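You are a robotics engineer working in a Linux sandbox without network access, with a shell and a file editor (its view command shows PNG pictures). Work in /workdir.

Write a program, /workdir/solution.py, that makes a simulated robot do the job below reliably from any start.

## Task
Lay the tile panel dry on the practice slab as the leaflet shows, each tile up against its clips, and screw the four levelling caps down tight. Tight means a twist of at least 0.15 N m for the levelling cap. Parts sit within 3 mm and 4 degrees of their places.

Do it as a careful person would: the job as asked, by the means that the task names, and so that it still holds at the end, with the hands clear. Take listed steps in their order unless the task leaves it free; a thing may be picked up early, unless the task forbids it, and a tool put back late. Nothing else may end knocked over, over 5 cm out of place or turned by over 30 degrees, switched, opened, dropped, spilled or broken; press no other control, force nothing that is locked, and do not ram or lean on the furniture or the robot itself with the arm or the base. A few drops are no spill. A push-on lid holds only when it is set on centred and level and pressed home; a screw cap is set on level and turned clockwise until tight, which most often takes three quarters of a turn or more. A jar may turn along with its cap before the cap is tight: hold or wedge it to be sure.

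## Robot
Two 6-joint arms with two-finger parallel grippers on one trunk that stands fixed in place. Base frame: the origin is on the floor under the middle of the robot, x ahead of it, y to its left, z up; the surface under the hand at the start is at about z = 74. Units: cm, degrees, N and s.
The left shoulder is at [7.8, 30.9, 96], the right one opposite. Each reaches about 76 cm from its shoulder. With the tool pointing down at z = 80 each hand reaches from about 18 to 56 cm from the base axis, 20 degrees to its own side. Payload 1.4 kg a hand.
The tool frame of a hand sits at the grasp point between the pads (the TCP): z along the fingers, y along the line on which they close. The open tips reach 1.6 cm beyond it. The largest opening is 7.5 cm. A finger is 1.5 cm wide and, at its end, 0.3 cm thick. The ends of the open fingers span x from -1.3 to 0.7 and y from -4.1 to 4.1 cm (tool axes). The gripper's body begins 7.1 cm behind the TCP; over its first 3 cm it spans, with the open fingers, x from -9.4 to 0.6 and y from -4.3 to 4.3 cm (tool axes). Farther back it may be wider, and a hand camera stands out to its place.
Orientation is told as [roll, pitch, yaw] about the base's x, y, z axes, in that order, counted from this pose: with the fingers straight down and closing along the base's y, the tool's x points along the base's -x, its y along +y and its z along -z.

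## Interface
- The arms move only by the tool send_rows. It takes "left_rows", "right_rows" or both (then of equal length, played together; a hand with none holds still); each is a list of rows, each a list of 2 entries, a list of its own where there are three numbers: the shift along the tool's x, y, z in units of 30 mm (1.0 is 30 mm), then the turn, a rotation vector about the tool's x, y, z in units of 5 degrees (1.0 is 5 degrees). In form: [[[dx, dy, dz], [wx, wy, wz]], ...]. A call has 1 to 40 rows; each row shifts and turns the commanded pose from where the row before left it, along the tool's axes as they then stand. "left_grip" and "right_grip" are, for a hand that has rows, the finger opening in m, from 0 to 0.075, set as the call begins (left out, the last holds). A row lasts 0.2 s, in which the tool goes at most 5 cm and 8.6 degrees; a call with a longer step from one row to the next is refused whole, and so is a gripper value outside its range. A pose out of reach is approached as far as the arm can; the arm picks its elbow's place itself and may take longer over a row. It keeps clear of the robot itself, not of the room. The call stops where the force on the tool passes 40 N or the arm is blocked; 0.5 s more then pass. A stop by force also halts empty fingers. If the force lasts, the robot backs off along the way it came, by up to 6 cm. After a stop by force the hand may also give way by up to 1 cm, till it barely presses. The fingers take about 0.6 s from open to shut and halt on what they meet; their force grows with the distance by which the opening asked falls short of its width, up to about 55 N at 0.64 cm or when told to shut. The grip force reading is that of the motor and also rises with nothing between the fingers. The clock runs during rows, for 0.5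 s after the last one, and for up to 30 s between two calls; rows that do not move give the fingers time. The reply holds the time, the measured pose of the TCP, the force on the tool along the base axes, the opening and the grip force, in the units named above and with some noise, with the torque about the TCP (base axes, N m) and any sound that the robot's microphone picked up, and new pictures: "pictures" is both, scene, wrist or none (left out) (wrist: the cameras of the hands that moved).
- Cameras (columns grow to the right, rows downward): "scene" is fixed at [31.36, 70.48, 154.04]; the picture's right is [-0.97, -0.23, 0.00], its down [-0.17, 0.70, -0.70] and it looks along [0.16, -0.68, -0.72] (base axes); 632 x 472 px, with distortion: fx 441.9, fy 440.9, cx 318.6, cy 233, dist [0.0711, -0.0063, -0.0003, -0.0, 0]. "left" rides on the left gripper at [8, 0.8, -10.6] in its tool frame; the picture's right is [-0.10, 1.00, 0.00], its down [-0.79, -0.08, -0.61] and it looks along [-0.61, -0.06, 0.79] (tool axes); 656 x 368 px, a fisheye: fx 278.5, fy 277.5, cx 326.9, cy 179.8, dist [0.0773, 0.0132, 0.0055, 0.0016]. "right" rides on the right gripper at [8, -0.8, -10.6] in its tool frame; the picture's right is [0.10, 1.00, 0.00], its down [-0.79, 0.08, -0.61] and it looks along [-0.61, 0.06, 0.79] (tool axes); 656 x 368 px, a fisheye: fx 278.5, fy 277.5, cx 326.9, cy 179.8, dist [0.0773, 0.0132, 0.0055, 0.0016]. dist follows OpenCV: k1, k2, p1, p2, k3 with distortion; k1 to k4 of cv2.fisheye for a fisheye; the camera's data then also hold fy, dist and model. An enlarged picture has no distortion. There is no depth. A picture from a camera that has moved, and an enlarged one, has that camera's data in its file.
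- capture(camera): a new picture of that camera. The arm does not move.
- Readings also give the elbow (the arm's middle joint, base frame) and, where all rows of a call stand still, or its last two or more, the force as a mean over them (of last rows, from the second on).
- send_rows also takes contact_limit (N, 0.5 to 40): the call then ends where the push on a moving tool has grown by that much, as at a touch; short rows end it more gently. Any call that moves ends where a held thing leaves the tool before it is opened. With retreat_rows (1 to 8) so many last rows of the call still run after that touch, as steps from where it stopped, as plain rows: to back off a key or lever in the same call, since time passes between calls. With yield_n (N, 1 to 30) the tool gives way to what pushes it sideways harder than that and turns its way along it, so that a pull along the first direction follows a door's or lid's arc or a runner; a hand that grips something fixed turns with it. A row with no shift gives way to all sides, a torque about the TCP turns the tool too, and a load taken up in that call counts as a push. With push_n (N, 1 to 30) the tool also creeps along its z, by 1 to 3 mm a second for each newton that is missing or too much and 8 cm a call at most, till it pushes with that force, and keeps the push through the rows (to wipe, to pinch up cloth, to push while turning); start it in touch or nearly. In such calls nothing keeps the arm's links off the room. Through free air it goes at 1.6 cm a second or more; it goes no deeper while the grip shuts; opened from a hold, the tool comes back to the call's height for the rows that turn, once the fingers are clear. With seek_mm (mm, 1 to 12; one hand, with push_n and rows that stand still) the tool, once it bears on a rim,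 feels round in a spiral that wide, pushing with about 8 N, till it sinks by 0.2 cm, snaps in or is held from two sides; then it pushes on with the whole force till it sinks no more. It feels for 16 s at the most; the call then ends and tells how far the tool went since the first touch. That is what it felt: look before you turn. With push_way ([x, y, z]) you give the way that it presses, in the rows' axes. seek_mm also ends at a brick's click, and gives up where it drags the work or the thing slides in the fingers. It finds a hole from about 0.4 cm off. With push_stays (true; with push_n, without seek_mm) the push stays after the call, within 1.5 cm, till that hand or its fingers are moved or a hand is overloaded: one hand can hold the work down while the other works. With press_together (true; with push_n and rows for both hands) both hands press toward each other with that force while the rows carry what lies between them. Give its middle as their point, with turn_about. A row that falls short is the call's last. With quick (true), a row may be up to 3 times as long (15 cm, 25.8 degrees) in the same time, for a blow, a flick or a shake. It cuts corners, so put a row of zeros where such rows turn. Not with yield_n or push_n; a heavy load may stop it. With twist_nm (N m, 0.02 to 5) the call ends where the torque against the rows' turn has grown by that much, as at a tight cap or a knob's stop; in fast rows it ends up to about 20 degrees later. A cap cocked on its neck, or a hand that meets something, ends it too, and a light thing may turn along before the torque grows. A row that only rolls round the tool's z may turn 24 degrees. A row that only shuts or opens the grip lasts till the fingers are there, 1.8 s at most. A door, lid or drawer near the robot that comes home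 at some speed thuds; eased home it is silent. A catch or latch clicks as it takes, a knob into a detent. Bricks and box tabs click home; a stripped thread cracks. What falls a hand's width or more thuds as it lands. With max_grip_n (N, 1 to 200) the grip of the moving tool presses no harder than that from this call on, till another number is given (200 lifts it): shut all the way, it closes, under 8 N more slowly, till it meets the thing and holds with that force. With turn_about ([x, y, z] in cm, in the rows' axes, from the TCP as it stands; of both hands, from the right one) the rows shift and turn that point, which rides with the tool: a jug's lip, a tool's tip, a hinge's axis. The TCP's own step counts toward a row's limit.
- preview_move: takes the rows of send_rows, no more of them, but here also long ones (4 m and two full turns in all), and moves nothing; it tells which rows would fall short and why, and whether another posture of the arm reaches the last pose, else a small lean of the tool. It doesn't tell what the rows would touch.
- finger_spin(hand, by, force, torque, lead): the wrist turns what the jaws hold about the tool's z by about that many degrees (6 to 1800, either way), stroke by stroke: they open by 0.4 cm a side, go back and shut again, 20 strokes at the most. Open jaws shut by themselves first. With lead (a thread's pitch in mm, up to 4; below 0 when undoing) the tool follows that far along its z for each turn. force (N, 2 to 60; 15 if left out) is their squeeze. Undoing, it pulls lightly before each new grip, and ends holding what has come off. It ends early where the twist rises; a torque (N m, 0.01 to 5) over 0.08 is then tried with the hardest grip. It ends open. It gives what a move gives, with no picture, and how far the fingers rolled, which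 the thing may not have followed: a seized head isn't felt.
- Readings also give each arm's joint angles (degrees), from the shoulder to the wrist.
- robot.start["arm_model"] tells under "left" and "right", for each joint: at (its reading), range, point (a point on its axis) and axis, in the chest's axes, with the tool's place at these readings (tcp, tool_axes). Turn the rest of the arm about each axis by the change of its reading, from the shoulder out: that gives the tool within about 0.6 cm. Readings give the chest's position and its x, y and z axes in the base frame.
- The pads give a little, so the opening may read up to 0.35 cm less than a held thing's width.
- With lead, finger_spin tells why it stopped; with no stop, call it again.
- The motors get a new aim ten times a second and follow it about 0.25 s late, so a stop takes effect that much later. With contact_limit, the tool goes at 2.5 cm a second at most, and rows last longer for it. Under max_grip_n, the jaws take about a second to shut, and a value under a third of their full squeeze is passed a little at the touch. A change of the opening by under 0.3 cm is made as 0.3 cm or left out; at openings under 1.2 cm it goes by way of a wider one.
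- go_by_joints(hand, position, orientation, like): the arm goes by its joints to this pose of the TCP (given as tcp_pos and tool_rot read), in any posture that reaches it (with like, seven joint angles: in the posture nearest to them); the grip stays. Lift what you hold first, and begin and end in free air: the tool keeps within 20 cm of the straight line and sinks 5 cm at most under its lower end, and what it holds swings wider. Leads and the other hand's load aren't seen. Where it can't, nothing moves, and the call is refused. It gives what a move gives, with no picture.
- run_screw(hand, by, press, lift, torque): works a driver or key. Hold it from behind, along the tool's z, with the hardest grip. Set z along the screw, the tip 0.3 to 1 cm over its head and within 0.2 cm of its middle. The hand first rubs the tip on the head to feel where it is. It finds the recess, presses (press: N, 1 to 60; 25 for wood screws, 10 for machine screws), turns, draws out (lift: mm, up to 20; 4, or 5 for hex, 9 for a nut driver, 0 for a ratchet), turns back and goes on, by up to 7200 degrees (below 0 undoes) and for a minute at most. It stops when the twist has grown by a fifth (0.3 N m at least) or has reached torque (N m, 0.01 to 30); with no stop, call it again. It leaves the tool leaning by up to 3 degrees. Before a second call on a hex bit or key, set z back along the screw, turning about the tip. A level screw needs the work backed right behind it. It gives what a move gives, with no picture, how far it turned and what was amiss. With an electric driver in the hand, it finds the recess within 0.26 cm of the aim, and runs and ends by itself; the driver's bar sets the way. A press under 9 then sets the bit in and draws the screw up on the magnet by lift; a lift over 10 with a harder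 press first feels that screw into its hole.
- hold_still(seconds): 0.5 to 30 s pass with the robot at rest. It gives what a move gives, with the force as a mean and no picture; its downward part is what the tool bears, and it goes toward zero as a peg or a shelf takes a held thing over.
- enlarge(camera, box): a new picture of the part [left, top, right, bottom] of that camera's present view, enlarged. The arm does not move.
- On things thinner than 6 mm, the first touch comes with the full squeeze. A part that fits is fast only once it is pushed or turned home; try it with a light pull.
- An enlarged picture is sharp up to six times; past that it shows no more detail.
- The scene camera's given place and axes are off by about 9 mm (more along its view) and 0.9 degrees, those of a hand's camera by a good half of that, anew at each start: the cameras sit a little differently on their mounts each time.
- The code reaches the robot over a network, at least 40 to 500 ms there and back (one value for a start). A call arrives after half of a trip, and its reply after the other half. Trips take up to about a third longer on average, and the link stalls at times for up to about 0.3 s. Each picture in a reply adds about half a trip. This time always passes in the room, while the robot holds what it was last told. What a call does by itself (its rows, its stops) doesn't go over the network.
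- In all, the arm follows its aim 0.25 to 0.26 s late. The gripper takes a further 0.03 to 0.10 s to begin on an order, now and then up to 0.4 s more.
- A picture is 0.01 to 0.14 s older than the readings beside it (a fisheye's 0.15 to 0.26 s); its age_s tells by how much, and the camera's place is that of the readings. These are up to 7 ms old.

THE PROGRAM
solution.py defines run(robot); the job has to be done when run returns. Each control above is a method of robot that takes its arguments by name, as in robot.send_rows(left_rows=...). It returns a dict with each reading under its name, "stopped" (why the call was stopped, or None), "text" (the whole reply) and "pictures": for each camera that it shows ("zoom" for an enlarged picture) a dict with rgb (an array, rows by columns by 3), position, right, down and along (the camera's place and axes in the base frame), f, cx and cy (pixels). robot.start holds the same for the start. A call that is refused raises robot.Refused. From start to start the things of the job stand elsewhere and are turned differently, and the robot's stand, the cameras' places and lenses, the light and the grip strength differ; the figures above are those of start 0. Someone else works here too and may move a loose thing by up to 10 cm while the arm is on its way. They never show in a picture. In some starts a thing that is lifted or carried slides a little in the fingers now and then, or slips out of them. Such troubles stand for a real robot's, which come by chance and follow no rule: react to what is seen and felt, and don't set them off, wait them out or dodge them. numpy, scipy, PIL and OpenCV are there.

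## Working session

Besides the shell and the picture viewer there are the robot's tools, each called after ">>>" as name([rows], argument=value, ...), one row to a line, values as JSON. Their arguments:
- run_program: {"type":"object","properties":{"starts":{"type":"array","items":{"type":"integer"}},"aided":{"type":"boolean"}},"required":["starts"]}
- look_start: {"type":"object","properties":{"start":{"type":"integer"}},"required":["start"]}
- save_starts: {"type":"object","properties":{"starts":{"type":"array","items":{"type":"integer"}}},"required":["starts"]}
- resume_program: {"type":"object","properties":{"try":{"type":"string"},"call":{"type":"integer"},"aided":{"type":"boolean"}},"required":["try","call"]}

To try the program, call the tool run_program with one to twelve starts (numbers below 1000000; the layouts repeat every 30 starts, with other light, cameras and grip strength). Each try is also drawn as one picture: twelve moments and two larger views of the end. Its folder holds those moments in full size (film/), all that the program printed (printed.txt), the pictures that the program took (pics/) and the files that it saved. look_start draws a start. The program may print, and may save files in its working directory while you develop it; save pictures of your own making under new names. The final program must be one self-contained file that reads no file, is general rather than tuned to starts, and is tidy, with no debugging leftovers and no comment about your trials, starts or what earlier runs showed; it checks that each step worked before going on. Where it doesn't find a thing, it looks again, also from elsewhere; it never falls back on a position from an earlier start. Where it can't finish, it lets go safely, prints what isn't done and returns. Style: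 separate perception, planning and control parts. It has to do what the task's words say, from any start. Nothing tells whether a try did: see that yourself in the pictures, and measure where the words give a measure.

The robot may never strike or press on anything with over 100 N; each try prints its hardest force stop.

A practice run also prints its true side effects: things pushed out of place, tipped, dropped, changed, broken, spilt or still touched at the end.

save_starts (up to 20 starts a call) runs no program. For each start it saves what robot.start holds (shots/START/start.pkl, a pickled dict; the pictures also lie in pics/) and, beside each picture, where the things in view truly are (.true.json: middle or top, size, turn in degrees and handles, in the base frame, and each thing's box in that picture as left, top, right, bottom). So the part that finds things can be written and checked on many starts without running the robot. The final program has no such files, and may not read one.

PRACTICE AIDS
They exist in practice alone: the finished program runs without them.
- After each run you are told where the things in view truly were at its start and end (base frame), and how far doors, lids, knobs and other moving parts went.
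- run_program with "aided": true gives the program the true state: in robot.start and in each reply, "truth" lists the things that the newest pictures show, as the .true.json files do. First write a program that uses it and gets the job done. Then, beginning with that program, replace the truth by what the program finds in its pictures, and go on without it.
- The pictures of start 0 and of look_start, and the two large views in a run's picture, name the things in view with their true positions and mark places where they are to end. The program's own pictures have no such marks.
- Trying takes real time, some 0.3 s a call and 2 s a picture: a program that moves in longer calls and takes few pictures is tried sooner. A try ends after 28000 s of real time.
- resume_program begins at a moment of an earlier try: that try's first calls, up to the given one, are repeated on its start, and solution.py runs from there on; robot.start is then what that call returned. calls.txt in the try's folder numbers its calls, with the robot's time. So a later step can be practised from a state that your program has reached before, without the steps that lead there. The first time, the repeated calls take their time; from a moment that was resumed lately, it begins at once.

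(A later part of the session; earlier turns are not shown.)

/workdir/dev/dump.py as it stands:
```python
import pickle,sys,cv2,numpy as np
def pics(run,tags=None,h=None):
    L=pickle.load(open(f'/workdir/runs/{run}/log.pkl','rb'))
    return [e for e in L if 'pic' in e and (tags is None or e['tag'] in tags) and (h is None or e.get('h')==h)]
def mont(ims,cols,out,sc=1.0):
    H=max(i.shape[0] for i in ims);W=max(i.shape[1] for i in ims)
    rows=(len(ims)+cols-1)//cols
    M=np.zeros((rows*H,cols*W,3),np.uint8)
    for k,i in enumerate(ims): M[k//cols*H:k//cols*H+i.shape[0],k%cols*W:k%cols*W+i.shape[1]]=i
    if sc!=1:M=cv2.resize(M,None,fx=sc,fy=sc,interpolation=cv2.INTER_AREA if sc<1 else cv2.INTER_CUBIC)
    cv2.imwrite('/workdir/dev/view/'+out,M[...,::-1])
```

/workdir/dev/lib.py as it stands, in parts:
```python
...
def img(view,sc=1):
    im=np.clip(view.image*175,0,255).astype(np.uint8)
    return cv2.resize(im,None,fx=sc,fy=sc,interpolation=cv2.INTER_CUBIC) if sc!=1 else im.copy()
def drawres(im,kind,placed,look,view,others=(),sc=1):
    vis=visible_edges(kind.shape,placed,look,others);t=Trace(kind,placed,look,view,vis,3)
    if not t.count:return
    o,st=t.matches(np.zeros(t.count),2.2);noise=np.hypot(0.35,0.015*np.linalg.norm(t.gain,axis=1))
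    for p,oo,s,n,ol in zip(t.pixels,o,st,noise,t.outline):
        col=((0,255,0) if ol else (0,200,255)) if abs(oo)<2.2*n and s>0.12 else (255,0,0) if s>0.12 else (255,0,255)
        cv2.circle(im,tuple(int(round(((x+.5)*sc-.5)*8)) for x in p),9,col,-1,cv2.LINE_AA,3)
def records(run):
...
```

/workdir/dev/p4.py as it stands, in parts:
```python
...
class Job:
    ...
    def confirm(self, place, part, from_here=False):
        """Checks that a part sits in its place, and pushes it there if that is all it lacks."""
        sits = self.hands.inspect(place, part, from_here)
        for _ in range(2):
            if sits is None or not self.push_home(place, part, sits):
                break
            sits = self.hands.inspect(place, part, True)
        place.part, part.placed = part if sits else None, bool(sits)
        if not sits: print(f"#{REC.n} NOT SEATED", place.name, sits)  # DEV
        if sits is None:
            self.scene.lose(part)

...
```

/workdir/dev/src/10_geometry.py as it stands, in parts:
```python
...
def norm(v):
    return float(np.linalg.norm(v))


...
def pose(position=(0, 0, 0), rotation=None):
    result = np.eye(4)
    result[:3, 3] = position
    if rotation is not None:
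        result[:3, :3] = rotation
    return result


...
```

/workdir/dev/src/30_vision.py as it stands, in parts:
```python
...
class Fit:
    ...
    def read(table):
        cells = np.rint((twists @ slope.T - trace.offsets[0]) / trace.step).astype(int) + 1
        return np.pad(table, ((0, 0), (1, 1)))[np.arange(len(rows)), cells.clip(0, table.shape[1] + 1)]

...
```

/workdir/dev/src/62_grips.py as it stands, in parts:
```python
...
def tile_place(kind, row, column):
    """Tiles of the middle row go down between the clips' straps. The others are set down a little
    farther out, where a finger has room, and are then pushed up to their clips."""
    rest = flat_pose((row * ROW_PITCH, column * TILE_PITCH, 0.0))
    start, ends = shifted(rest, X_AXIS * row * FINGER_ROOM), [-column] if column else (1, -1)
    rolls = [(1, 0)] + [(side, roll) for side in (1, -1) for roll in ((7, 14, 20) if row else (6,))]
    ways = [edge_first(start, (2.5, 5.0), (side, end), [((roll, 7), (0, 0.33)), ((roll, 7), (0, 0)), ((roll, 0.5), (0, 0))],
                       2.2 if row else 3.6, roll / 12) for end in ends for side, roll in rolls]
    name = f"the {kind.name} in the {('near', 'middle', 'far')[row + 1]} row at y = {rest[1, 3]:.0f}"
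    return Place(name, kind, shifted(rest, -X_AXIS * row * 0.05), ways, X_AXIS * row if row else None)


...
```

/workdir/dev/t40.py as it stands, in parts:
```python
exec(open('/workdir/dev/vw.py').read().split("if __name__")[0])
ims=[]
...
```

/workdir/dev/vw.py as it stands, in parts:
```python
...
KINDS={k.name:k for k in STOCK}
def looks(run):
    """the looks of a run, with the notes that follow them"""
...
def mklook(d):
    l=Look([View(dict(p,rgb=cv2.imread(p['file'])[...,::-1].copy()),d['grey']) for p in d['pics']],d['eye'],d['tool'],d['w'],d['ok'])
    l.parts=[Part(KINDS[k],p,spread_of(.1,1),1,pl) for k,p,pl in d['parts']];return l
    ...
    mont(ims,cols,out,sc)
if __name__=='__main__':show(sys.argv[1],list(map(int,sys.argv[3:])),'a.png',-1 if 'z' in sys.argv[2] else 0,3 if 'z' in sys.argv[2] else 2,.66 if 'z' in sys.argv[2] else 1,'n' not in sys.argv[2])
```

View /workdir/dev/view/a.png

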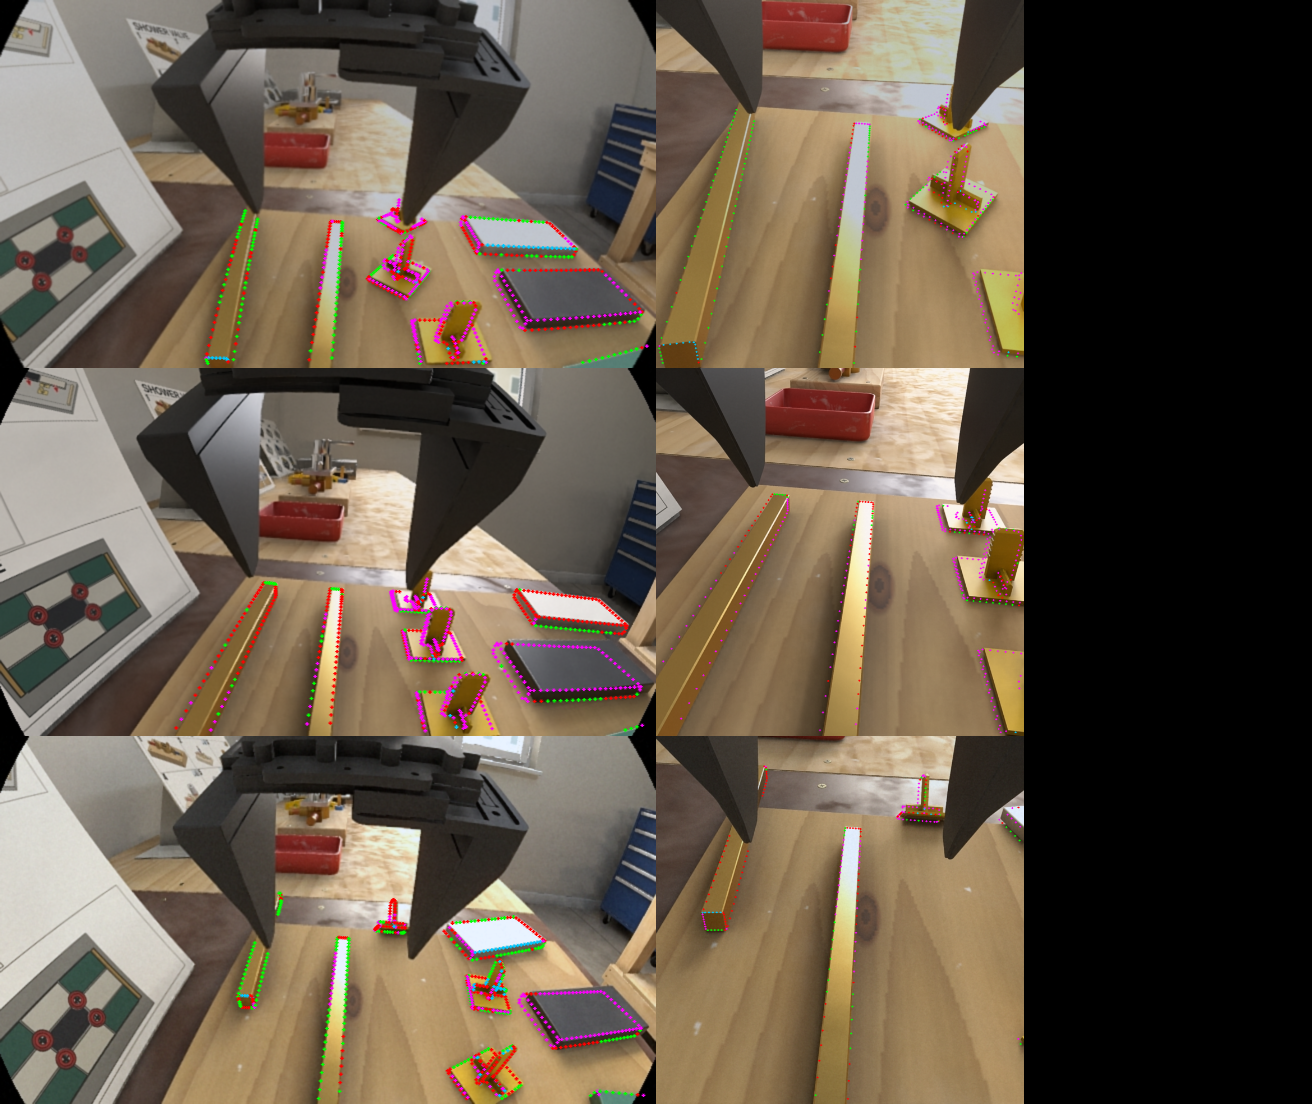

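```bash
cd /workdir/runs; f(){ grep -v "level\|slide\|hover\|   at \|^--\|twist 0\|  seen\|width\|pushed" $1/log.txt | cut -c1-175; }; f 016_start6 | head -70
```

```text
   far off [ 0.05  0.01  1.52 -0.17 -1.69 -0.01]
#48 the edge trim at y = 16: right [  7.  -47.3  -0.3] yaw0 t14 r-40 cost 2.9 lean 40
#64 the edge trim at y = 16: right [  5.4 -49.4  -1. ] yaw4 t7 r-44 cost 4.8 lean 44
#73 the edge trim at y = 16: right [  6.2 -32.1   1. ] yaw90 t10 r-12 cost 3.8 lean 0
   #80 grip True  [-0.   -0.   -0.14 -0.09 -0.49 -0.1 ] False
   #83 grip True  [ 0.   -0.    0.01  0.05  0.    0.01] True
  #83 put False [-8.5 -4.5  2.2] yaw90 t10 r-0 2.0 [0. 0. 0.]
#94 the edge trim at y = 16: left [-8.8 -4.5  2.1] yaw-90 t26 r-3 cost 0.5 lean 5
   #99 grip True  [ 0.   -0.02  0.03  0.28 -0.36  0.42] True
   #102 grip True SLID [-0.41  0.02 -0.   -0.2  -4.02 -0.27] True
   #105 grip True  [-0.02  0.    0.    0.01  0.08 -0.02] True
  #105 put True [-0.4 16.1  1.8] yaw0 t26 r-3 0.0 [1. 1. 0.]
   #113 grip True  [ 0.01  0.01 -0.01 -0.17  0.17 -0.12] True
   #119 inspect None [1.] [ 0.14 -0.02 -0.16 -3.21 -1.07  0.2 ] sd [0.21 0.02 0.13 1.73 0.89 0.13] False False
   #123 inspect -80 [1.   0.78] [ 0.05  0.04 -0.04 -2.58 -0.75  0.26] sd [0.02 0.02 0.05 1.22 0.42 0.17] True False
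   #126 inspect 0 [1.   0.78 0.78] [ 0.05  0.02 -0.03 -2.18 -0.8   0.06] sd [0.03 0.02 0.04 1.14 0.35 0.06] True False
   #129 inspect -45 [1.   0.78 0.78 0.92] [ 0.05  0.07  0.   -1.52 -0.34  0.17] sd [0.02 0.02 0.04 1.03 0.23 0.12] True True
#134 the edge trim at y = -16: no pick after the approach False
#134 looking for edge trim [  7.6  -50.23  -2.05]
#137 the edge trim at y = -16: right [  1.2 -53.3  -0.4] yaw11 t30 r0 cost 7.2 lean 90
   #142 grip True  [ 0.11 -0.02  0.01  0.03  0.12  0.21] True
   #145 grip True  [ 0.   -0.02  0.    0.03 -0.05  0.15] True
  #145 put False [-12.9 -12.3   1.1] yaw61 t14 r-60 5.2 [0. 0. 0.]
   #152 grip True  [-0.    0.01  0.   -0.04 -0.01 -0.05] True
  #152 put False [-12.9 -12.3   1.1] yaw61 t14 r-60 5.2 [0. 0. 0.]
   #159 grip True  [ 0.    0.01  0.   -0.03  0.02 -0.05] True
  #159 put False [-12.9 -12.3   1.1] yaw60 t14 r-60 5.2 [0. 0. 0.]
   #166 grip True  [ 0.   -0.    0.    0.02  0.02  0.  ] True
  #166 put False [-12.9 -12.3   1.1] yaw60 t14 r-60 5.2 [0. 0. 0.]
   #173 grip True  [ 0.   -0.    0.01 -0.02  0.03  0.  ] True
  #173 put False [-12.9 -12.3   1.1] yaw60 t14 r-60 5.2 [0. 0. 0.]
Not done: the edge trim at y = -16 is not in place; the clip at x = 3, y = 5 is not in place; the clip at x = 3, y = -5 is not in place; the clip at x = -3, y = 5 is not in pl
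END #183 t 334 real 656 cpu 48
```

```bash
cd /workdir/runs; for s in 1 3 11 12 16 19 26 28; do echo == $s; grep  "NOT SEATED\|STOPPED\|looking\|no p\|far off\|loosen\|tighten\|refused" 016_start$s/log.txt | cut -c1-110 | sed 's/the //g; s/ tile in//; s/ row at y =//; s/NOT SEATED/NS/' | tr '\n' ';' | cut -c1-2300; echo; done
```

```text
== 1
#258 white middle 10: no pick after approach False;#258 looking for white tile [ 3.18 -8.86  2.07];#680 tighten cap at x = -3, y = 5: left 180 [-2.7  5.   4.2] yaw80 t10 r0 cost 1.0 h 1.25;#714 tighten cap at x = -3, y = -5: left 130 [-3.  -5.3  4.1] yaw30 t24 r0 cost 1.5 h 1.25;#745 STOPPED in tighten: out of reach;#748 tighten cap at x = 3, y = 5: left 150 [2.5 4.9 4.1] yaw50 t24 r0 cost 1.4 h 1.25;#795 tighten cap at x = 3, y = -5: left 90 [ 2.3 -5.3  4.1] yaw10 t31 r0 cost 2.3 h 1.25;#926 NS green far -10 False;#1007 no pick for green far -10 [  5.49 -10.39   0.63] 4.954565749158957;#1010 NS green far -10 False;#1010 no pick for green far -10 [  5.53 -10.35   0.56] 5.894795595659622;#1013 NS green far -10 False;#1013 no pick for green far -10 [  5.53 -10.37   0.57] 6.013405570101354;#1016 NS green far -10 False;#1032 no pick for green far -10 [  5.53 -10.36   0.56] 6.00289475172193;#1035 NS green far -10 False;#1035 no pick for green far -10 [  5.51 -10.34   0.57] 5.9013183050006655;#1038 NS green far -10 False;#1038 no pick for green far -10 [  5.49 -10.34   0.59] 5.847451802970614;#1041 NS green far -10 False;#1041 no pick for green far -10 [  5.5  -10.35   0.58] 5.830499191415783;#1044 NS green far -10 False;#1060 no pick for green far -10 [  5.52 -10.34   0.57] 5.820965521523404;#1063 NS green far -10 False;#1063 no pick for green far -10 [  5.49 -10.3    0.59] 5.9710692736964015;#1066 NS green far -10 False;#1066 no pick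 for green far -10 [  5.53 -10.26   0.55] 5.7524166480871655;#1069 NS green far -10 False;#1069 no pick for green far -10 [  5.54 -10.28   0.53] 5.579345141819243;#1072 NS green far -10 False;

== 3
#96 edge trim at y = -16: no pick after approach False;#96 looking for edge trim [  9.4  -32.33  -0.35];#232 STOPPED in serve: stopped in row 7 (left hand): held thing left tool; commanded pose is now t;#235 looking for white tile [ 1.42 40.48  3.12];#261 no pick for white middle 10 [ 7.38 11.69  1.18] 22.560556048889737;#261 looking for white tile [ 7.38 11.69  1.18];   far off [-0.93 -0.09 -0.64 -0.59  1.52  0.31];   far off [-0.84 -0.01 -0.91 -0.49  1.73  0.27];#851 tighten cap at x = -3, y = 5: left 180 [-2.7  5.   4.2] yaw80 t10 r0 cost 1.0 h 1.25;#884 tighten cap at x = -3, y = -5: right 150 [-2.6 -5.5  4.1] yaw110 t24 r0 cost 1.4 h 1.24;#924 tighten cap at x = 3, y = 5: left 150 [2.4 4.9 4.1] yaw50 t31 r0 cost 1.4 h 1.24;#964 tighten cap at x = 3, y = -5: right 120 [ 2.7 -5.8  4. ] yaw90 t46 r0 cost 1.8 h 1.25;#1038 NS black middle 0 None;#1064 looking for black tile [0.04 0.09 0.5 ];

== 11
#495 STOPPED in serve: out of reach;#500 STOPPED in serve: out of reach;#505 STOPPED in serve: out of reach;#510 STOPPED in serve: out of reach;#524 STOPPED in serve: out of reach;#529 STOPPED in serve: out of reach;#534 STOPPED in serve: out of reach;#539 STOPPED in serve: out of reach;#553 STOPPED in serve: out of reach;#558 STOPPED in serve: out of reach;#563 STOPPED in serve: out of reach;#568 STOPPED in serve: out of reach;

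== 12
#65 edge trim at y = 16: no pick after approach False;#65 looking for edge trim [-8.5  -7.5   0.65];#68 edge trim at y = 16: no pick after approach False;#68 looking for edge trim [-8.54 -3.35  0.37];#295 no part for black middle 0;#722 NS green near -10 False;#732 NS edge trim at y = 16 False;#797 edge trim at y = 16: no pick after approach True;#797 no pick for edge trim at y = 16 [ 0.03 15.6   0.31] 42.164112827771106;#803 NS edge trim at y = 16 False;#803 no pick for edge trim at y = 16 [ 0.07 15.73  0.46] 40.36994879974398;#809 NS edge trim at y = 16 False;#812 edge trim at y = 16: no pick after approach True;#828 no pick for edge trim at y = 16 [ 0.27 15.59  0.06] 40.4089365369155;#834 NS edge trim at y = 16 False;#834 no pick for edge trim at y = 16 [ 0.06 15.74  0.48] 38.24280813966035;#840 NS edge trim at y = 16 False;#840 no pick for edge trim at y = 16 [-0.01 15.74  0.55] 37.42903344308028;#846 NS edge trim at y = 16 False;#846 no pick for edge trim at y = 16 [ 0.01 15.75  0.59] 36.43781710488852;#853 NS edge trim at y = 16 False;

== 16
#46 edge trim at y = 16: no pick after approach False;#46 looking for edge trim [  6.53 -31.97  -0.35];#52 edge trim at y = 16: no pick after approach False;#52 looking for edge trim [  6.53 -31.87  -0.32];#89 edge trim at y = -16: no pick after approach False;#89 looking for edge trim [ 13.18 -39.43  -0.2 ];#704 tighten cap at x = -3, y = 5: left 180 [-2.8  5.1  4.2] yaw40 t10 r0 cost 1.0 h 1.25;#743 tighten cap at x = -3, y = -5: right 180 [-2.5 -5.3  4.2] yaw140 t17 r0 cost 1.1 h 1.25;#777 tighten cap at x = 3, y = 5: left 160 [2.5 5.  4.2] yaw50 t17 r0 cost 1.2 h 1.24;#815 tighten cap at x = 3, y = -5: right 180 [ 2.8 -5.3  4.2] yaw140 t10 r0 cost 1.0 h 1.25;

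== 19
#46 edge trim at y = 16: no pick after approach False;#46 looking for edge trim [  4.91 -31.28  -0.35];#52 edge trim at y = 16: no pick after approach False;#52 looking for edge trim [  4.92 -31.31  -0.34];#57 edge trim at y = 16: no pick after approach False;#57 looking for edge trim [  4.94 -31.31  -0.38];#62 edge trim at y = 16: no pick after approach False;#62 looking for edge trim [  4.94 -31.3   -0.36];#67 edge trim at y = 16: no pick after approach False;#67 looking for edge trim [  4.92 -31.3   -0.34];#72 edge trim at y = 16: no pick after approach False;#72 looking for edge trim [  4.93 -31.3   -0.36];#78 edge trim at y = 16: no pick after approach False;#78 looking for edge trim [  4.93 -31.3   -0.37];#83 edge trim at y = 16: no pick after approach False;#83 looking for edge trim [  4.93 -31.28  -0.35];#88 edge trim at y = 16: no pick after approach False;#88 looking for edge trim [  4.94 -31.29  -0.38];#120 no part for edge trim at y = -16;   refused;   refused;   refused;   refused;#441 STOPPED in serve: out of reach;   refused;   refused;   refused;   refused;#456 STOPPED in serve: stopped in row 8 (left hand): held thing left tool; commanded pose is now t;#459 looking for green tile [-5.09  9.28  5.33];#594 green near 10: no pick after approach False;#594 looking for green tile [-6.48 17.96 -0.63];#610 green near 10: no pick after approach False;#625 looking for green tile [-6.83 18.69  1.04];#661 STOPPED in serve: out of reach;#667 green near 10: no pick after approach False;#667 looking for green tile [-7.02 18.37  0.29];#721 no part for green near 10;

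== 26
#129 no part for clip at x = 3, y = -5;#261 no pick for black middle 0 [ -3.83 -19.3   -0.33] 17.153449528502804;#261 looking for black tile [ -3.83 -19.3   -0.33];#680 tighten cap at x = -3, y = 5: right 120 [-2.7  4.7  4. ] yaw90 t38 r0 cost 1.7 h 1.25;#724 tighten cap at x = -3, y = -5: right 180 [-2.6 -5.3  4.2] yaw110 t10 r0 cost 1.2 h 1.25;#756 tighten cap at x = 3, y = 5: left 100 [2.1 5.  3.9] yaw20 t52 r0 cost 2.2 h 1.22;#809 tighten cap at x = 3, y = -5: right 120 [ 2.6 -5.7  4. ] yaw80 t38 r0 cost 1.7 h 1.15;#889 NS black middle 0 None;#937 looking for black tile [-0.1  -0.    0.54];#997 no pick for black middle 0 [  2.93 -19.2    0.61] 38.78320311746451;#997 looking for black tile [  2.93 -19.2    0.61];#1024 no pick for black middle 0 [  3.22 -18.92   0.36] 37.50572902216436;#1046 looking for black tile [  3.22 -18.92   0.36];#1073 no pick for black middle 0 [  3.23 -19.18   0.58] 37.643148973043836;#1073 looking for black tile [  3.23 -19.18   0.58];#1102 no pick for black middle 0 [  3.39 -19.8    0.6 ] 27.763306627214856;#1102 looking for black tile [  3.39 -19.8    0.6 ];#1127 no pick for black middle 0 [  2.49 -19.24   0.64] 38.079028713302094;#1127 looking for black tile [  2.49 -19.24   0.64];#1155 no pick for black middle 0 [ -2.41 -20.38   2.15] 28.280380354635298;#1167 NS white far 0 False;#1176 looking for black tile [ -2.41 -20.38   2.15];#1202 no pick for black middle 0 [  3.29 -19.14   0.55] 37.67254226441987;#1202 looking for black tile [  3.29 -19.14   0.55];#1229 no pick for black middle 0 [  2.9  -19.14   0.56] 37.90303983346803;#1229 looking for black tile [  2.9  -19.14   0.56];#1256 no pick for black middle 0 [ -1.13 -19.32   0.7 ] 37.967661987347626;#1256 looking for black tile [ -1.13 -19.32   0.7 ];

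== 28
#285 no part for black middle 0;#683 tighten cap at x = -3, y = 5: left 180 [-2.7  5.   4.2] yaw70 t10 r0 cost 1.0 h 1.25;   far off [ 0.64 -0.21  0.96 -0.56 -1.49  0.44];#719 tighten cap at x = -3, y = -5: right 150 [-2.6 -5.4  4.2] yaw110 t17 r0 cost 1.3 h 1.25;#757 tighten cap at x = 3, y = 5: left 140 [2.4 4.9 4.1] yaw50 t31 r0 cost 1.5 h 1.25;#800 tighten cap at x = 3, y = -5: right 120 [ 2.7 -5.7  4. ] yaw90 t38 r0 cost 1.7 h 1.24;#857 NS green far -10 False;#876 NS black middle 0 False;#908 no pick for black middle 0 [ 0.19 -0.05  0.81] 1.8474713786239614;#921 NS black middle 0 False;#921 no pick for black middle 0 [0.14 0.03 1.14] 2.8154886244341606;#924 NS black middle 0 False;   far off [-0.49  0.34 -0.81  1.08  1.33 -0.58];#944 no pick for black middle 0 [0.06 0.11 1.33] 3.536208436546227;#947 NS black middle 0 False;#947 no pick for black middle 0 [-0.06  0.22  1.54] 4.825429434288371;#950 NS black middle 0 False;#950 no pick for black middle 0 [-0.09  0.28  1.64] 5.338619879055177;#962 NS black middle 0 False;#962 no pick for black middle 0 [-0.11  0.28  1.67] 5.160076228268625;#965 NS black middle 0 False;#984 no pick for black middle 0 [-0.09  0.3   1.67] 5.567246319154123;#987 NS black middle 0 False;#987 no pick for black middle 0 [-0.12  0.52  1.68] 3.716736508508244;#990 NS black middle 0 False;#990 no pick for black middle 0 [-0.13  0.65  1.7 ] 2.541379047344395;#993 NS black middle 0 False;#993 no pick for black middle 0 [-0.15  0.63  1.69] 2.5600719838751784;#996 NS black middle 0 False;
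```

```bash
cd /workdir/runs; awk '/tighten/{p=1} /review/{p=0} p' 016_start1/log.txt | grep -v "^--" | cut -c1-150 | awk '/twist 0.08 Mz/{c++; if(c%4!=1)next} {print}' | head -60; for s in 3 16 26 28; do echo == $s; grep "met after\|twist 0.2\|twist 0.1\|tighten" 016_start$s/log.txt | sed 's/stopped in row//; s/(.*//; s/twist//; s/tighten.*/\n/' | cut -c1-60 | tr -s ' ' | tr '\n' ';'; echo; done
```

```text
#680 tighten the cap at x = -3, y = 5: left 180 [-2.7  5.   4.2] yaw80 t10 r0 cost 1.0 h 1.25
   #687 h 1.25 twist 0.08 Mz 0.11 w 2.55 [-0.1  -0.    0.02 -0.1  -0.    0.91]
   #697 h 0.65 twist 0.08 Mz 0.09 w 2.52 [-0.05  0.03 -0.03 -0.07  0.04  0.89]
   #705 h 0.20 twist 0.08 met after 173.9 stopped in row 29 (left hand): the torque grew by the amount
   #708 h 0.06 twist 0.21 met after 0.7 stopped in row 7 (left hand): the torque grew by the amount 
   #714 inspect None [0.95] [-0.13  0.05  0.28  0.14 -0.59  0.43] sd [0.05 0.01 0.09 0.31 0.51 2.42] True True
#714 tighten the cap at x = -3, y = -5: left 130 [-3.  -5.3  4.1] yaw30 t24 r0 cost 1.5 h 1.25
   #722 h 1.14 twist 0.08 Mz 0.13 w 2.55 [ 0.06  0.   -0.15  0.16  0.27  0.79]
   #731 h 0.71 twist 0.08 Mz 0.08 w 2.52 [ 0.01 -0.02 -0.2   0.33  0.11  0.73]
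   #741 h 0.27 twist 0.08 Mz 0.09 w 2.55 [ 0.    0.06 -0.3   0.15  0.37  0.88]
#745 STOPPED in tighten: out of reach
#748 tighten the cap at x = 3, y = 5: left 150 [2.5 4.9 4.1] yaw50 t24 r0 cost 1.4 h 1.25
   #759 h 1.00 twist 0.08 met after 22.5 stopped in row 8 (left hand): the torque grew by the amount 
   #761 h 0.98 twist 0.21 Mz 0.10 w 2.58 [ 0.07 -0.08  0.03 -0.31  0.06  0.34]
   #763 h 0.98 twist 0.21 Mz 0.08 w 2.58 [-0.11  0.09 -0.26  0.23  0.61  0.43]
   #765 h 0.98 twist 0.10 Mz 0.08 w 2.58 [ 0.07  0.03 -0.18  0.24  0.09  0.81]
   #768 h 0.86 twist 0.10 Mz 0.08 w 2.55 [ 0.06  0.07 -0.08  0.16  0.14  0.97]
   #770 h 0.73 twist 0.10 Mz 0.08 w 2.55 [ 0.08  0.06 -0.12  0.39  0.18  0.65]
   #772 h 0.61 twist 0.10 Mz 0.10 w 2.55 [ 0.1   0.04 -0.02  0.21 -0.01  1.12]
   #775 h 0.48 twist 0.10 Mz 0.08 w 2.55 [ 0.08  0.07 -0.07  0.35  0.06  0.91]
   #777 h 0.36 twist 0.10 Mz 0.09 w 2.55 [ 0.08  0.05 -0.07 -0.01  0.04  0.86]
   #779 h 0.23 twist 0.10 Mz 0.21 w 2.52 [ 0.04 -0.01 -0.18  0.57  0.04  1.31]
   #783 h 0.11 twist 0.10 met after 1.5 stopped in row 4 (left hand): the torque grew by the amount 
   #786 h 0.10 twist 0.21 met after 9.7 stopped in row 20 (left hand): the torque grew by the amount
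   #789 h 0.10 twist 0.21 met after 2.0 stopped in row 10 (left hand): the torque grew by the amount
   #795 inspect None [0.96] [-0.13  0.04  0.15 -0.08 -0.37 -0.  ] sd [0.05 0.02 0.07 0.38 0.54 2.39] True True
#795 tighten the cap at x = 3, y = -5: left 90 [ 2.3 -5.3  4.1] yaw10 t31 r0 cost 2.3 h 1.25
   #801 h 1.25 twist 0.08 Mz 0.14 w 2.55 [-0.04  0.18 -0.23  0.38  0.18  0.98]
   #810 h 0.95 twist 0.08 Mz 0.13 w 2.58 [ 0.06  0.06 -0.18  0.53  0.34  0.77]
   #819 h 0.65 twist 0.08 Mz 0.07 w 2.58 [ 0.06 -0.04 -0.15  0.17  0.21  0.63]
   #829 h 0.35 twist 0.08 Mz 0.11 w 2.55 [ 0.06  0.02 -0.13  0.29 -0.26  0.23]
   #839 h 0.05 twist 0.08 met after 1.1 stopped in row 4 (left hand): the torque grew by the amount 
   #842 h 0.05 twist 0.21 met after 4.6 stopped in row 13 (left hand): the torque grew by the amount
   #848 inspect None [0.91] [-0.14  0.08  0.13  0.2  -0.61 -0.3 ] sd [0.05 0.03 0.06 0.46 0.5  2.41] True True
== 3
#851 ;; #875 h 0.20 0.08 met after 176.5 29 ; #878 h 0.05 0.21 met after 1.2 9 ;#884 ;; #913 h 0.12 0.08 met after 68.8 14 ; #915 h 0.06 0.21 Mz 0.51 w 2.53 [-0.06 0.05 -0.03 -0.39; #918 h 0.06 0.21 met after 1.7 10 ;#924 ;; #953 h 0.12 0.08 met after 56.8 13 ; #955 h 0.07 0.21 Mz 0.43 w 2.58 [-0.1 0.13 -0.17 0.44; #958 h 0.07 0.21 met after 2.0 10 ;#964 ;; #998 h 0.15 0.08 met after 118.3 21 ; #1001 h 0.05 0.21 met after 2.8 11 ;
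== 16
#704 ;; #729 h 0.20 0.08 met after 115.1 20 ; #731 h 0.10 0.21 Mz 0.09 w 2.55 [ 0.13 -0.19 0.09 -0.29; #734 h 0.10 0.21 met after 22.5 36 ; #737 h 0.10 0.21 met after 1.7 9 ;#743 ;; #768 h 0.20 0.08 met after 174.2 29 ; #771 h 0.05 0.21 met after 0.3 7 ;#777 ;; #806 h 0.04 0.08 met after 1.8 5 ; #809 h 0.04 0.21 met after 0.1 7 ;#815 ;; #840 h 0.20 0.08 met after 170.4 29 ; #843 h 0.06 0.21 met after 0.4 8 ;
== 26
#680 ;; #715 h 0.05 0.08 met after 2.1 5 ; #718 h 0.05 0.21 met after 4.4 12 ;#724 ;; #747 h 0.20 0.08 met after 164.1 28 ; #750 h 0.06 0.21 met after 1.1 9 ;#756 ;; #797 h 0.06 0.08 met after 26.3 9 ; #800 h 0.04 0.21 met after 15.0 26 ; #803 h 0.04 0.21 met after 2.1 10 ;#809 ;; #843 h 0.05 0.08 met after 116.4 21 ; #846 h -0.05 0.21 met after 0.1 7 ;
== 28
#683 ;; #710 h 0.05 0.08 met after 2.6 5 ; #713 h 0.05 0.21 met after 1.2 9 ;#719 ;; #748 h 0.12 0.08 met after 97.4 18 ; #751 h 0.04 0.21 met after -0.1 6 ;#757 ;; #789 h 0.08 0.08 met after 3.7 5 ; #791 h 0.08 0.21 Mz 0.30 w 2.57 [-0.03 0.01 -0.09 -0.02; #794 h 0.08 0.21 met after 4.9 14 ;#800 ;; #836 h 0.04 0.08 met after 1.1 5 ; #839 h 0.03 0.21 met after 0.2 7 ;
```

```bash
cd /workdir/dev; cat > tx.py <<'EOF'
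exec(open('/workdir/dev/lib.py').read())
run,a,b=sys.argv[1],int(sys.argv[2]),int(sys.argv[3])
for e in records(run):
    if e[0]=='refused':
        if a<=n<=b:print('REFUSED',e[1] if 'position' in e[1] else '',e[2][:200])
    elif e[0]!='note':
        n=e[2]['_n']
        if a<=n<=b:
            k=dict(e[1]);h=k.pop('hand',None) or k.pop('camera',None) or ('left' if 'left_rows' in k else 'right');rows=k.pop(h+'_rows',[]);k.pop('like',0);k.pop('position',0);k.pop('orientation',0);r=e[2]
            print(n,e[0][:4],h,len(rows),{x:round(y,3) if isinstance(y,float) else y for x,y in k.items()},'t',r.get('time'),'q',np.delete(r.get(h+'_joint angles',[0]*7),2),'F',r.get(h+'_contact_force'),'M',r.get(h+'_moment'),'w',r.get(h+'_grip_width'),(r['text'].split('\n')[0][:260] if r['stopped'] or 'reach' in r['text'] else ''))
EOF
python3 tx.py 016_start3 911 919; python3 tx.py 016_start3 952 958; python3 tx.py 016_start1 741 747; python3 tx.py 016_start11 492 500
```

```text
911 send right 24 {'max_grip_n': 55, 'right_grip': 0.037} t 2018.1 q [ 30.5  60.1  53.   64.   65.2 -78.2] F [-11.2, -4.9, 0.2] M [-0.04, -0.09, -0.1] w 3.73 
912 send right 25 {'max_grip_n': 55, 'twist_nm': 0.08, 'right_grip': 0.0} t 2024.3 q [33.7 48.  77.1 33.1 85.7 -6.9] F [-1.3, 0.5, 0.2] M [-0.14, 0.08, -0.19] w 2.53 time: 2024.3
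913 go_b right 0 {} t 2025.4 q [33.8 48.  77.1 33.1 85.7 -7.1] F [0.6, -0.1, -0.4] M [0.02, 0.1, 0.0] w 2.53 
914 send right 4 {'max_grip_n': 55, 'right_grip': 0.037} t 2027.3 q [ 33.2  48.3  76.8  33.6  83.5 -12.1] F [-8.8, -4.2, 0.6] M [0.01, -0.09, -0.11] w 3.73 
915 send right 36 {'max_grip_n': 55, 'twist_nm': 0.21, 'right_grip': 0.0} t 2038.8 q [34.9 48.3 76.8 33.6 92.8  8.1] F [-1.7, -3.0, 2.8] M [0.19, -0.1, 0.51] w 2.53 
916 send right 7 {'max_grip_n': 55, 'right_grip': 0.037} t 2041.3 q [ 33.1  48.5  77.3  33.5  83.4 -12.1] F [-7.5, -4.0, 0.2] M [0.05, -0.06, -0.1] w 3.73 
917 send right 36 {'max_grip_n': 55, 'twist_nm': 0.21, 'right_grip': 0.0} t 2045.2 q [ 33.5  48.1  77.8  33.   84.2 -11. ] F [1.9, 1.0, -0.2] M [0.05, 0.19, 0.13] w 2.58 time: 2045.2
918 go_b right 0 {} t 2046.3 q [ 33.5  48.1  77.8  33.   84.1 -11.1] F [-2.8, -1.5, -1.5] M [0.08, 0.04, 0.12] w 2.58 
919 send right 1 {} t 2047.4 q [ 33.5  48.2  77.8  33.   84.1 -11.1] F [-4.0, -1.6, -1.8] M [0.13, 0.02, 0.13] w 2.58 
952 send left 24 {'max_grip_n': 55, 'twist_nm': 0.08, 'left_grip': 0.0} t 2210.5 q [25.  43.2 88.3 18.8 97.  16.1] F [-2.8, 2.5, -1.8] M [0.21, 0.1, -0.17] w 2.58 time: 2210.5
953 go_b left 0 {} t 2211.7 q [25.  43.2 88.3 18.8 97.7 17.4] F [1.3, -0.7, -1.4] M [0.24, 0.08, 0.16] w 2.58 
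954 send left 4 {'max_grip_n': 55, 'left_grip': 0.037} t 2213.7 q [24.3 43.5 88.2 18.6 94.3 11.7] F [-7.7, 2.9, 1.5] M [0.07, 0.09, 0.08] w 3.68 
955 send left 36 {'max_grip_n': 55, 'twist_nm': 0.21, 'left_grip': 0.0} t 2222.0 q [ 21.8  43.8  87.5  19.5  81.7 -10.1] F [-7.7, 1.4, 0.9] M [0.12, -0.22, 0.43] w 2.58 
956 send left 7 {'max_grip_n': 55, 'left_grip': 0.037} t 2224.6 q [24.6 43.3 88.4 18.5 93.9 10.5] F [-8.4, 3.9, 1.3] M [-0.05, -0.05, -0.12] w 3.68 
957 send left 36 {'max_grip_n': 55, 'twist_nm': 0.21, 'left_grip': 0.0} t 2228.9 q [24.1 43.1 88.6 18.2 93.1  9.1] F [-0.6, -0.1, -0.1] M [0.18, -0.03, 0.06] w 2.53 time: 2228.9
958 go_b left 0 {} t 2230.1 q [24.1 43.1 88.6 18.2 93.1  9.1] F [2.2, -1.8, 0.8] M [0.13, 0.04, 0.07] w 2.53 
741 send left 22 {'max_grip_n': 55, 'twist_nm': 0.08, 'left_grip': 0.0} t 1382.1 q [ 34.2  58.2  56.9  54.1  68.6 -61.3] F [-11.0, 4.8, -0.1] M [0.06, -0.09, 0.09] w 2.55 
742 send left 22 {'max_grip_n': 55, 'left_grip': 0.037} t 1387.8 q [ 40.6  59.   54.9  56.9 112.9  69.5] F [-9.1, 8.3, -0.3] M [-0.08, 0.05, -0.04] w 3.74 
743 send left 22 {'max_grip_n': 55, 'twist_nm': 0.08, 'left_grip': 0.0} t 1394.6 q [ 34.3  58.1  57.1  53.8  69.  -59.5] F [-10.5, 5.0, 0.8] M [0.06, -0.31, 0.51] w 2.58 
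744 send left 22 {'max_grip_n': 55, 'left_grip': 0.037} t 1396.0 q [ 34.4  58.   57.   53.9  69.  -60. ] F [0.8, 0.1, 0.2] M [0.0, 0.0, -0.01] w 3.67 time: 1396.0
745 go_b left 0 {} t 1396.8 q [ 34.4  58.   57.   53.9  69.  -60. ] F [0.3, -0.2, -0.2] M [0.03, 0.03, -0.03] w 3.67 
746 send left 1 {} t 1397.7 q [ 34.4  58.   57.   53.9  69.  -60. ] F [-0.1, -0.1, -0.2] M [0.0, -0.02, 0.02] w 3.67 
747 send left 1 {'left_grip': 0.043} t 1398.7 q [ 34.4  58.   57.   53.9  69.  -60. ] F [2.8, -2.3, -0.1] M [0.03, 0.02, 0.03] w 4.28 
492 send left 15 {} t 785.2 q [-24.6   4.  104.7  71.3  90.4 -24.6] F [5.0, 1.1, 1.8] M [-0.02, -0.04, -0.07] w 7.5 
493 go_b right 0 {} t 786.0 q [-24.4   3.7 105.5  70.5  90.4 -24. ] F [-2.2, -0.1, -1.0] M [0.03, 0.01, 0.0] w 7.5 
494 send right 26 {'right_grip': 0.063} t 791.6 q [ 75.2  57.7  58.9  35.1 100.9 -15.5] F [-1.7, -10.6, 1.1] M [-0.11, 0.1, 0.07] w 6.36 time: 791.6
495 go_b right 0 {} t 792.3 q [ 75.2  57.6  58.9  35.1 100.9 -15.6] F [0.5, 1.1, 0.7] M [0.0, 0.04, -0.02] w 6.36 
496 send right 1 {} t 793.1 q [ 75.2  57.6  58.9  35.1 100.9 -15.6] F [1.0, 1.2, -1.0] M [-0.03, -0.01, 0.01] w 6.36 
497 send right 1 {'right_grip': 0.07} t 794.1 q [ 75.2  57.6  58.9  35.1 100.9 -15.6] F [0.5, 2.5, -0.8] M [-0.01, 0.02, 0.02] w 6.96 
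498 send right 7 {} t 796.1 q [ 76.3  55.4  56.8  39.9 101.6 -14.6] F [1.2, 0.3, -4.4] M [0.08, 0.01, 0.1] w 6.96 
499 send right 5 {'right_grip': 0.063} t 797.5 q [ 76.   55.9  57.7  38.8 101.4 -14.8] F [-0.9, 1.5, 2.1] M [-0.07, -0.03, -0.1] w 6.36 time: 797.5
500 go_b right 0 {} t 798.2 q [ 76.   55.8  57.7  38.6 101.5 -14.7] F [-0.2, -2.0, -0.5] M [0.0, -0.02, -0.01] w 6.36 
```

```bash
cd /workdir/dev; python3 - <<'EOF'
exec(open('/workdir/dev/lib.py').read())
import re
def tx(run,ns):
    for e in records(run):
        if e[0] not in('note','refused') and e[2]['_n'] in ns:
            print(run,e[2]['_n'],repr(e[2]['stopped']),[l for l in e[2]['text'].split('\n') if not re.match(r'(left|right)_|chest|time',l)])
tx('016_start1',(743,744,));tx('016_start11',(494,499));tx('016_start3',(915,917,231))
for e in records('016_start19'):
    if e[0]=='refused':print(e[1].get('position'),e[2][:300])
    elif e[0]!='note' and ('reach' in e[2]['text'] or e[2]['stopped']):
        print(e[2]['_n'],[l for l in e[2]['text'].split('\n') if not re.match(r'(left|right)_[^j]|chest|time',l)])
EOF
```

```text
016_start1 743 None ["left joints allow a turn about the tool's z of: [50.0, -190.0]"]
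016_start1 744 None ["left hand out of reach, approached as far as the arm can: row 1 (row 1: the arm can't take that pose from this posture; short by 0.0 cm and 3.0 degrees)", "left joints allow a turn about the tool's z of: [50.0, -180.0]"]
016_start11 494 None ["right hand out of reach, approached as far as the arm can: row 25 (row 25: the arm would meet the robot's body; short by 0.7 cm and 1.0 degrees)", "right joints allow a turn about the tool's z of: [30.0, 0.0]"]
016_start11 499 None ["right hand out of reach, approached as far as the arm can: row 3 (row 3: the arm would meet the robot's body; short by 0.6 cm and 0.0 degrees)", "right joints allow a turn about the tool's z of: [130.0, -10.0]"]
016_start3 231 'stopped in row 7 (left hand): the held thing left the tool; the commanded pose is now the measured one' ["left joints allow a turn about the tool's z of: [100.0, -140.0]", 'stopped in row 7 (left hand): the held thing left the tool; the commanded pose is now the measured one']
016_start3 915 None ["right joints allow a turn about the tool's z of: [110.0, -130.0]"]
016_start3 917 'stopped in row 10 (right hand): the torque grew by the amount asked; the commanded pose is now the measured one' ["right joints allow a turn about the tool's z of: [130.0, -110.0]", 'stopped in row 10 (right hand): the torque grew by the amount asked; the commanded pose is now the measured one']
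441 ['left_joint angles: [5.4, 0.6, 0.0, 129.6, 31.0, 91.9, 5.4]', 'left hand out of reach, approached as far as the arm can: row 21 (row 21: the arm would meet the other arm; short by 0.5 cm and 1.0 degrees)', 'right_joint angles: [58.4, 63.2, 0.0, 45.9, 48.3, 112.9, 51.9]', "left joints allow a turn about the tool's z of: [0.0, -90.0]"]
[34.40043053169011, 27.47815580548431, 87.08661413350035] it found no way there; nothing moved
[34.3242136119691, 27.485309705161473, 87.20252038882806] it found no way there; nothing moved
[34.1702943148852, 27.499756933070294, 87.43030972572201] it found no way there; nothing moved
[33.93592025837835, 27.521755834276448, 87.76190616576532] it found no way there; nothing moved
444 ['left_joint angles: [5.4, 0.6, 0.0, 129.6, 30.7, 92.0, 5.6]', 'right_joint angles: [58.0, 63.1, 0.0, 45.3, 48.8, 112.8, 51.7]', 'right hand out of reach, approached as far as the arm can: row 1 (row 1: the arm would meet the other arm; short by 0.8 cm and 1.0 degrees)', "right joints allow a turn about the tool's z of: [60.0, 0.0]"]
[39.34953333191967, 17.16400444545733, 83.04019435054158] it found no way there; nothing moved
[39.35092884716694, 17.166238358952775, 83.3852356674953] it found no way there; nothing moved
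[39.34991759289565, 17.164619562907077, 84.07391551756106] it found no way there; nothing moved
[39.33894519462183, 17.147055162497075, 85.10315658940328] it found no way there; nothing moved
455 ['left_joint angles: [35.2, 29.5, 0.0, 104.3, 14.7, 87.5, -2.4]', 'right_joint angles: [-25.3, 5.3, 0.0, 103.4, 71.3, 88.2, -25.5]', "left joints allow a turn about the tool's z of: [120.0, -120.0]", 'stopped in row 8 (left hand): the held thing left the tool; the commanded pose is now the measured one']
660 ['left_joint angles: [19.8, 23.7, 0.0, 126.8, -5.6, 80.7, 27.0]', "left hand out of reach, approached as far as the arm can: row 1 (row 1: the arm can't take that pose from this posture; short by 0.0 cm and 5.0 degrees)", 'right_joint angles: [-24.7, 3.7, 0.0, 105.1, 71.1, 89.9, -24.5]', "left joints allow a turn about the tool's z of: [150.0, -90.0]"]
```

```bash
cd /workdir/runs; g(){ awk -v a=$2 -v b=$3 '{if(match($0,/#[0-9]+/)){n=substr($0,RSTART+1,RLENGTH-1)+0} if(n>=a&&n<=b)print}' 016_start$1/log.txt | grep -v "level\|slide\|hover\|   at \|^--\|twist 0\|  seen\|width" | cut -c1-150; }; g 1 912 930; g 28 848 876; g 3 1025 1038; g 26 876 889; g 12 712 732; cd ../dev; python3 - <<'EOF'
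exec(open('/workdir/dev/vw.py').read().split("if __name__")[0])
ims=[]
for run,n in [(1,926),(28,857),(28,876),(3,1032),(26,883),(12,722),(12,732),(28,870)]:
    L=looks(f'016_start{run}');d=min(L,key=lambda d:abs(d['n']-n));l=mklook(d);v=l.views[-1];im=img(v)
    for t in d['notes']:
        if 'pose' in t:drawres(im,KINDS[t['kind']],t['pose'],l,v,[p for p in l.parts if norm(p.pose[:3,3]-t['pose'][:3,3])>1.5])
    im=im[::-1,::-1].copy();cv2.putText(im,f"{run}:{d['n']}",(5,25),0,.9,(255,255,0),2);ims.append(im)
mont(ims,4,'a.png',.6)
EOF
```

```text
   #914 inspect 40 [0.92 0.83 0.67] [-0.01  0.04  0.16 -1.28 -0.39  0.23] sd [0.02 0.02 0.03 0.32 0.35 0.18] True True
#914 review the edge trim at y = -16
   #917 inspect -80 [0.9] [ 0.05  0.05  0.08  0.4  -0.13 -0.05] sd [0.01 0.02 0.05 1.32 0.34 0.12] True True
   #920 inspect 0 [0.9  0.93] [ 0.05 -0.    0.09  1.5   0.26  0.06] sd [0.03 0.02 0.04 1.12 0.33 0.08] True True
#920 review the green tile in the far row at y = -10
   #923 inspect -80 [0.83] [ 0.25  0.12 -0.06  0.51  3.83  1.06] sd [0.06 0.09 0.12 0.54 1.13 0.31] False False
   #926 inspect 0 [0.83 0.76] [ 0.18 -0.03  0.13 -0.06  4.95  0.68] sd [0.03 0.02 0.04 0.27 0.51 0.3 ] False True
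#926 NOT SEATED the green tile in the far row at y = -10 False
#926 review the green tile in the near row at y = -10
   #929 inspect -80 [0.88] [-0.02  0.07  0.08 -0.44 -0.32  0.7 ] sd [0.02 0.03 0.08 0.5  1.14 0.14] True True
#929 review the white tile in the far row at y = 0
   #848 inspect -80 [0.93] [ 0.06  0.02  0.08  1.61  0.13 -0.02] sd [0.02 0.02 0.05 1.23 0.39 0.15] True True
   #851 inspect 0 [0.93 0.91] [ 0.05 -0.05  0.1   2.26  0.21 -0.01] sd [0.02 0.02 0.04 1.08 0.34 0.07] True True
#851 review the white tile in the middle row at y = -10
   #854 inspect -80 [0.95] [ 0.09 -0.03  0.    0.3   0.57  1.22] sd [0.02 0.04 0.07 0.42 1.34 0.14] True True
#854 review the green tile in the far row at y = -10
   #857 inspect -80 [0.8] [ 0.4   0.14 -0.09  0.27  6.03  0.55] sd [0.06 0.09 0.11 0.66 0.99 0.36] False True
#857 NOT SEATED the green tile in the far row at y = -10 False
#857 review the green tile in the near row at y = -10
   #860 inspect -80 [0.92] [-0.19  0.09  0.17 -1.11 -0.42 -0.31] sd [0.02 0.02 0.08 0.58 1.28 0.16] True False
   #863 inspect 0 [0.92 0.69] [-0.19  0.08  0.18 -1.06 -0.21 -0.47] sd [0.02 0.01 0.04 0.41 0.48 0.19] True True
#863 review the black tile in the middle row at y = 0
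   #866 inspect -80 [0.73] [ 0.19 -0.05  0.31  1.83 -0.28  1.29] sd [0.06 0.12 0.13 0.79 1.61 0.65] False False
   #869 inspect 0 [0.73] [ 0.19 -0.05  0.31  1.83 -0.28  1.29] sd [0.06 0.12 0.13 0.79 1.61 0.65] False False
   #873 inspect -45 [0.73] [ 0.19 -0.05  0.31  1.83 -0.28  1.29] sd [0.06 0.12 0.13 0.79 1.61 0.65] False False
   #876 inspect 40 [0.73] [ 0.19 -0.05  0.31  1.83 -0.28  1.29] sd [0.06 0.12 0.13 0.79 1.61 0.65] False False
#876 NOT SEATED the black tile in the middle row at y = 0 False
#876 review the white tile in the far row at y = 0
   #1025 inspect 0 [0.89 0.74] [-0.12  0.03  0.15 -1.11 -0.08  0.94] sd [0.02 0.01 0.04 0.41 0.49 0.19] True True
#1025 review the black tile in the middle row at y = 0
   #1028 inspect -80 [] [ 0.04  0.09 -0.   -0.27  0.13  0.32] sd [0.01 0.06 0.07 0.26 0.55 0.22] True True
   #1031 inspect 0 [] [ 0.04  0.09 -0.   -0.27  0.13  0.32] sd [0.01 0.06 0.07 0.26 0.55 0.22] True True
   #1035 inspect -45 [] [ 0.04  0.09 -0.   -0.27  0.13  0.32] sd [0.01 0.06 0.07 0.26 0.55 0.22] True True
   #1038 inspect 40 [] [ 0.04  0.09 -0.   -0.27  0.13  0.32] sd [0.01 0.06 0.07 0.26 0.55 0.22] True True
#1038 NOT SEATED the black tile in the middle row at y = 0 None
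#1038 review the white tile in the far row at y = 0
   #876 inspect 0 [0.94 0.62] [ 0.02 -0.05  0.15 -0.13  0.34  1.84] sd [0.02 0.01 0.04 0.41 0.36 0.2 ] True True
#876 review the black tile in the middle row at y = 0
   #880 inspect -80 [] [-0.1  -0.    0.04 -0.21 -0.79  0.11] sd [0.01 0.06 0.07 0.31 0.71 0.22] True True
   #883 inspect 0 [] [-0.1  -0.    0.04 -0.21 -0.79  0.11] sd [0.01 0.06 0.07 0.31 0.71 0.22] True True
   #886 inspect -45 [] [-0.1  -0.    0.04 -0.21 -0.79  0.11] sd [0.01 0.06 0.07 0.31 0.71 0.22] True True
   #889 inspect 40 [] [-0.1  -0.    0.04 -0.21 -0.79  0.11] sd [0.01 0.06 0.07 0.31 0.71 0.22] True True
#889 NOT SEATED the black tile in the middle row at y = 0 None
#889 review the white tile in the far row at y = 0
   #713 inspect -45 [1.] [-0.15 -0.01  0.19  0.19 -0.38  0.14] sd [0.16 0.14 0.11 0.52 0.52 0.73] True False
   #716 inspect 40 [1.   0.91] [-0.11 -0.05  0.16  0.25 -0.45  0.17] sd [0.12 0.1  0.08 0.4  0.33 0.65] True False
#716 review the green tile in the near row at y = -10
   #719 inspect -80 [0.88] [-0.01 -0.34  0.02 -0.11 -0.34 -1.06] sd [0.03 0.08 0.1  1.51 1.89 0.22] False False
   #722 inspect 0 [0.88 0.66] [-0.01 -0.57 -0.1   0.01 -3.24 -1.07] sd [0.04 0.04 0.04 0.37 0.7  0.27] False True
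#722 NOT SEATED the green tile in the near row at y = -10 False
#722 review the edge trim at y = 16
   #725 inspect -80 [0.72] [ 0.08 -0.29  0.08 -3.24  0.17 -0.03] sd [0.04 0.02 0.06 2.36 1.   0.1 ] False True
   #729 inspect 0 [0.73 0.82] [  0.1   -0.12   0.15 -11.07   0.85  -0.12] sd [0.04 0.03 0.06 1.69 0.72 0.1 ] False False
   #732 inspect -45 [0.8  0.85 0.91] [  0.06  -0.34   0.23 -39.79   0.75  -0.08] sd [0.02 0.05 0.07 3.6  0.33 0.16] False True
#732 NOT SEATED the edge trim at y = 16 False
#732 review the white tile in the middle row at y = 10
```

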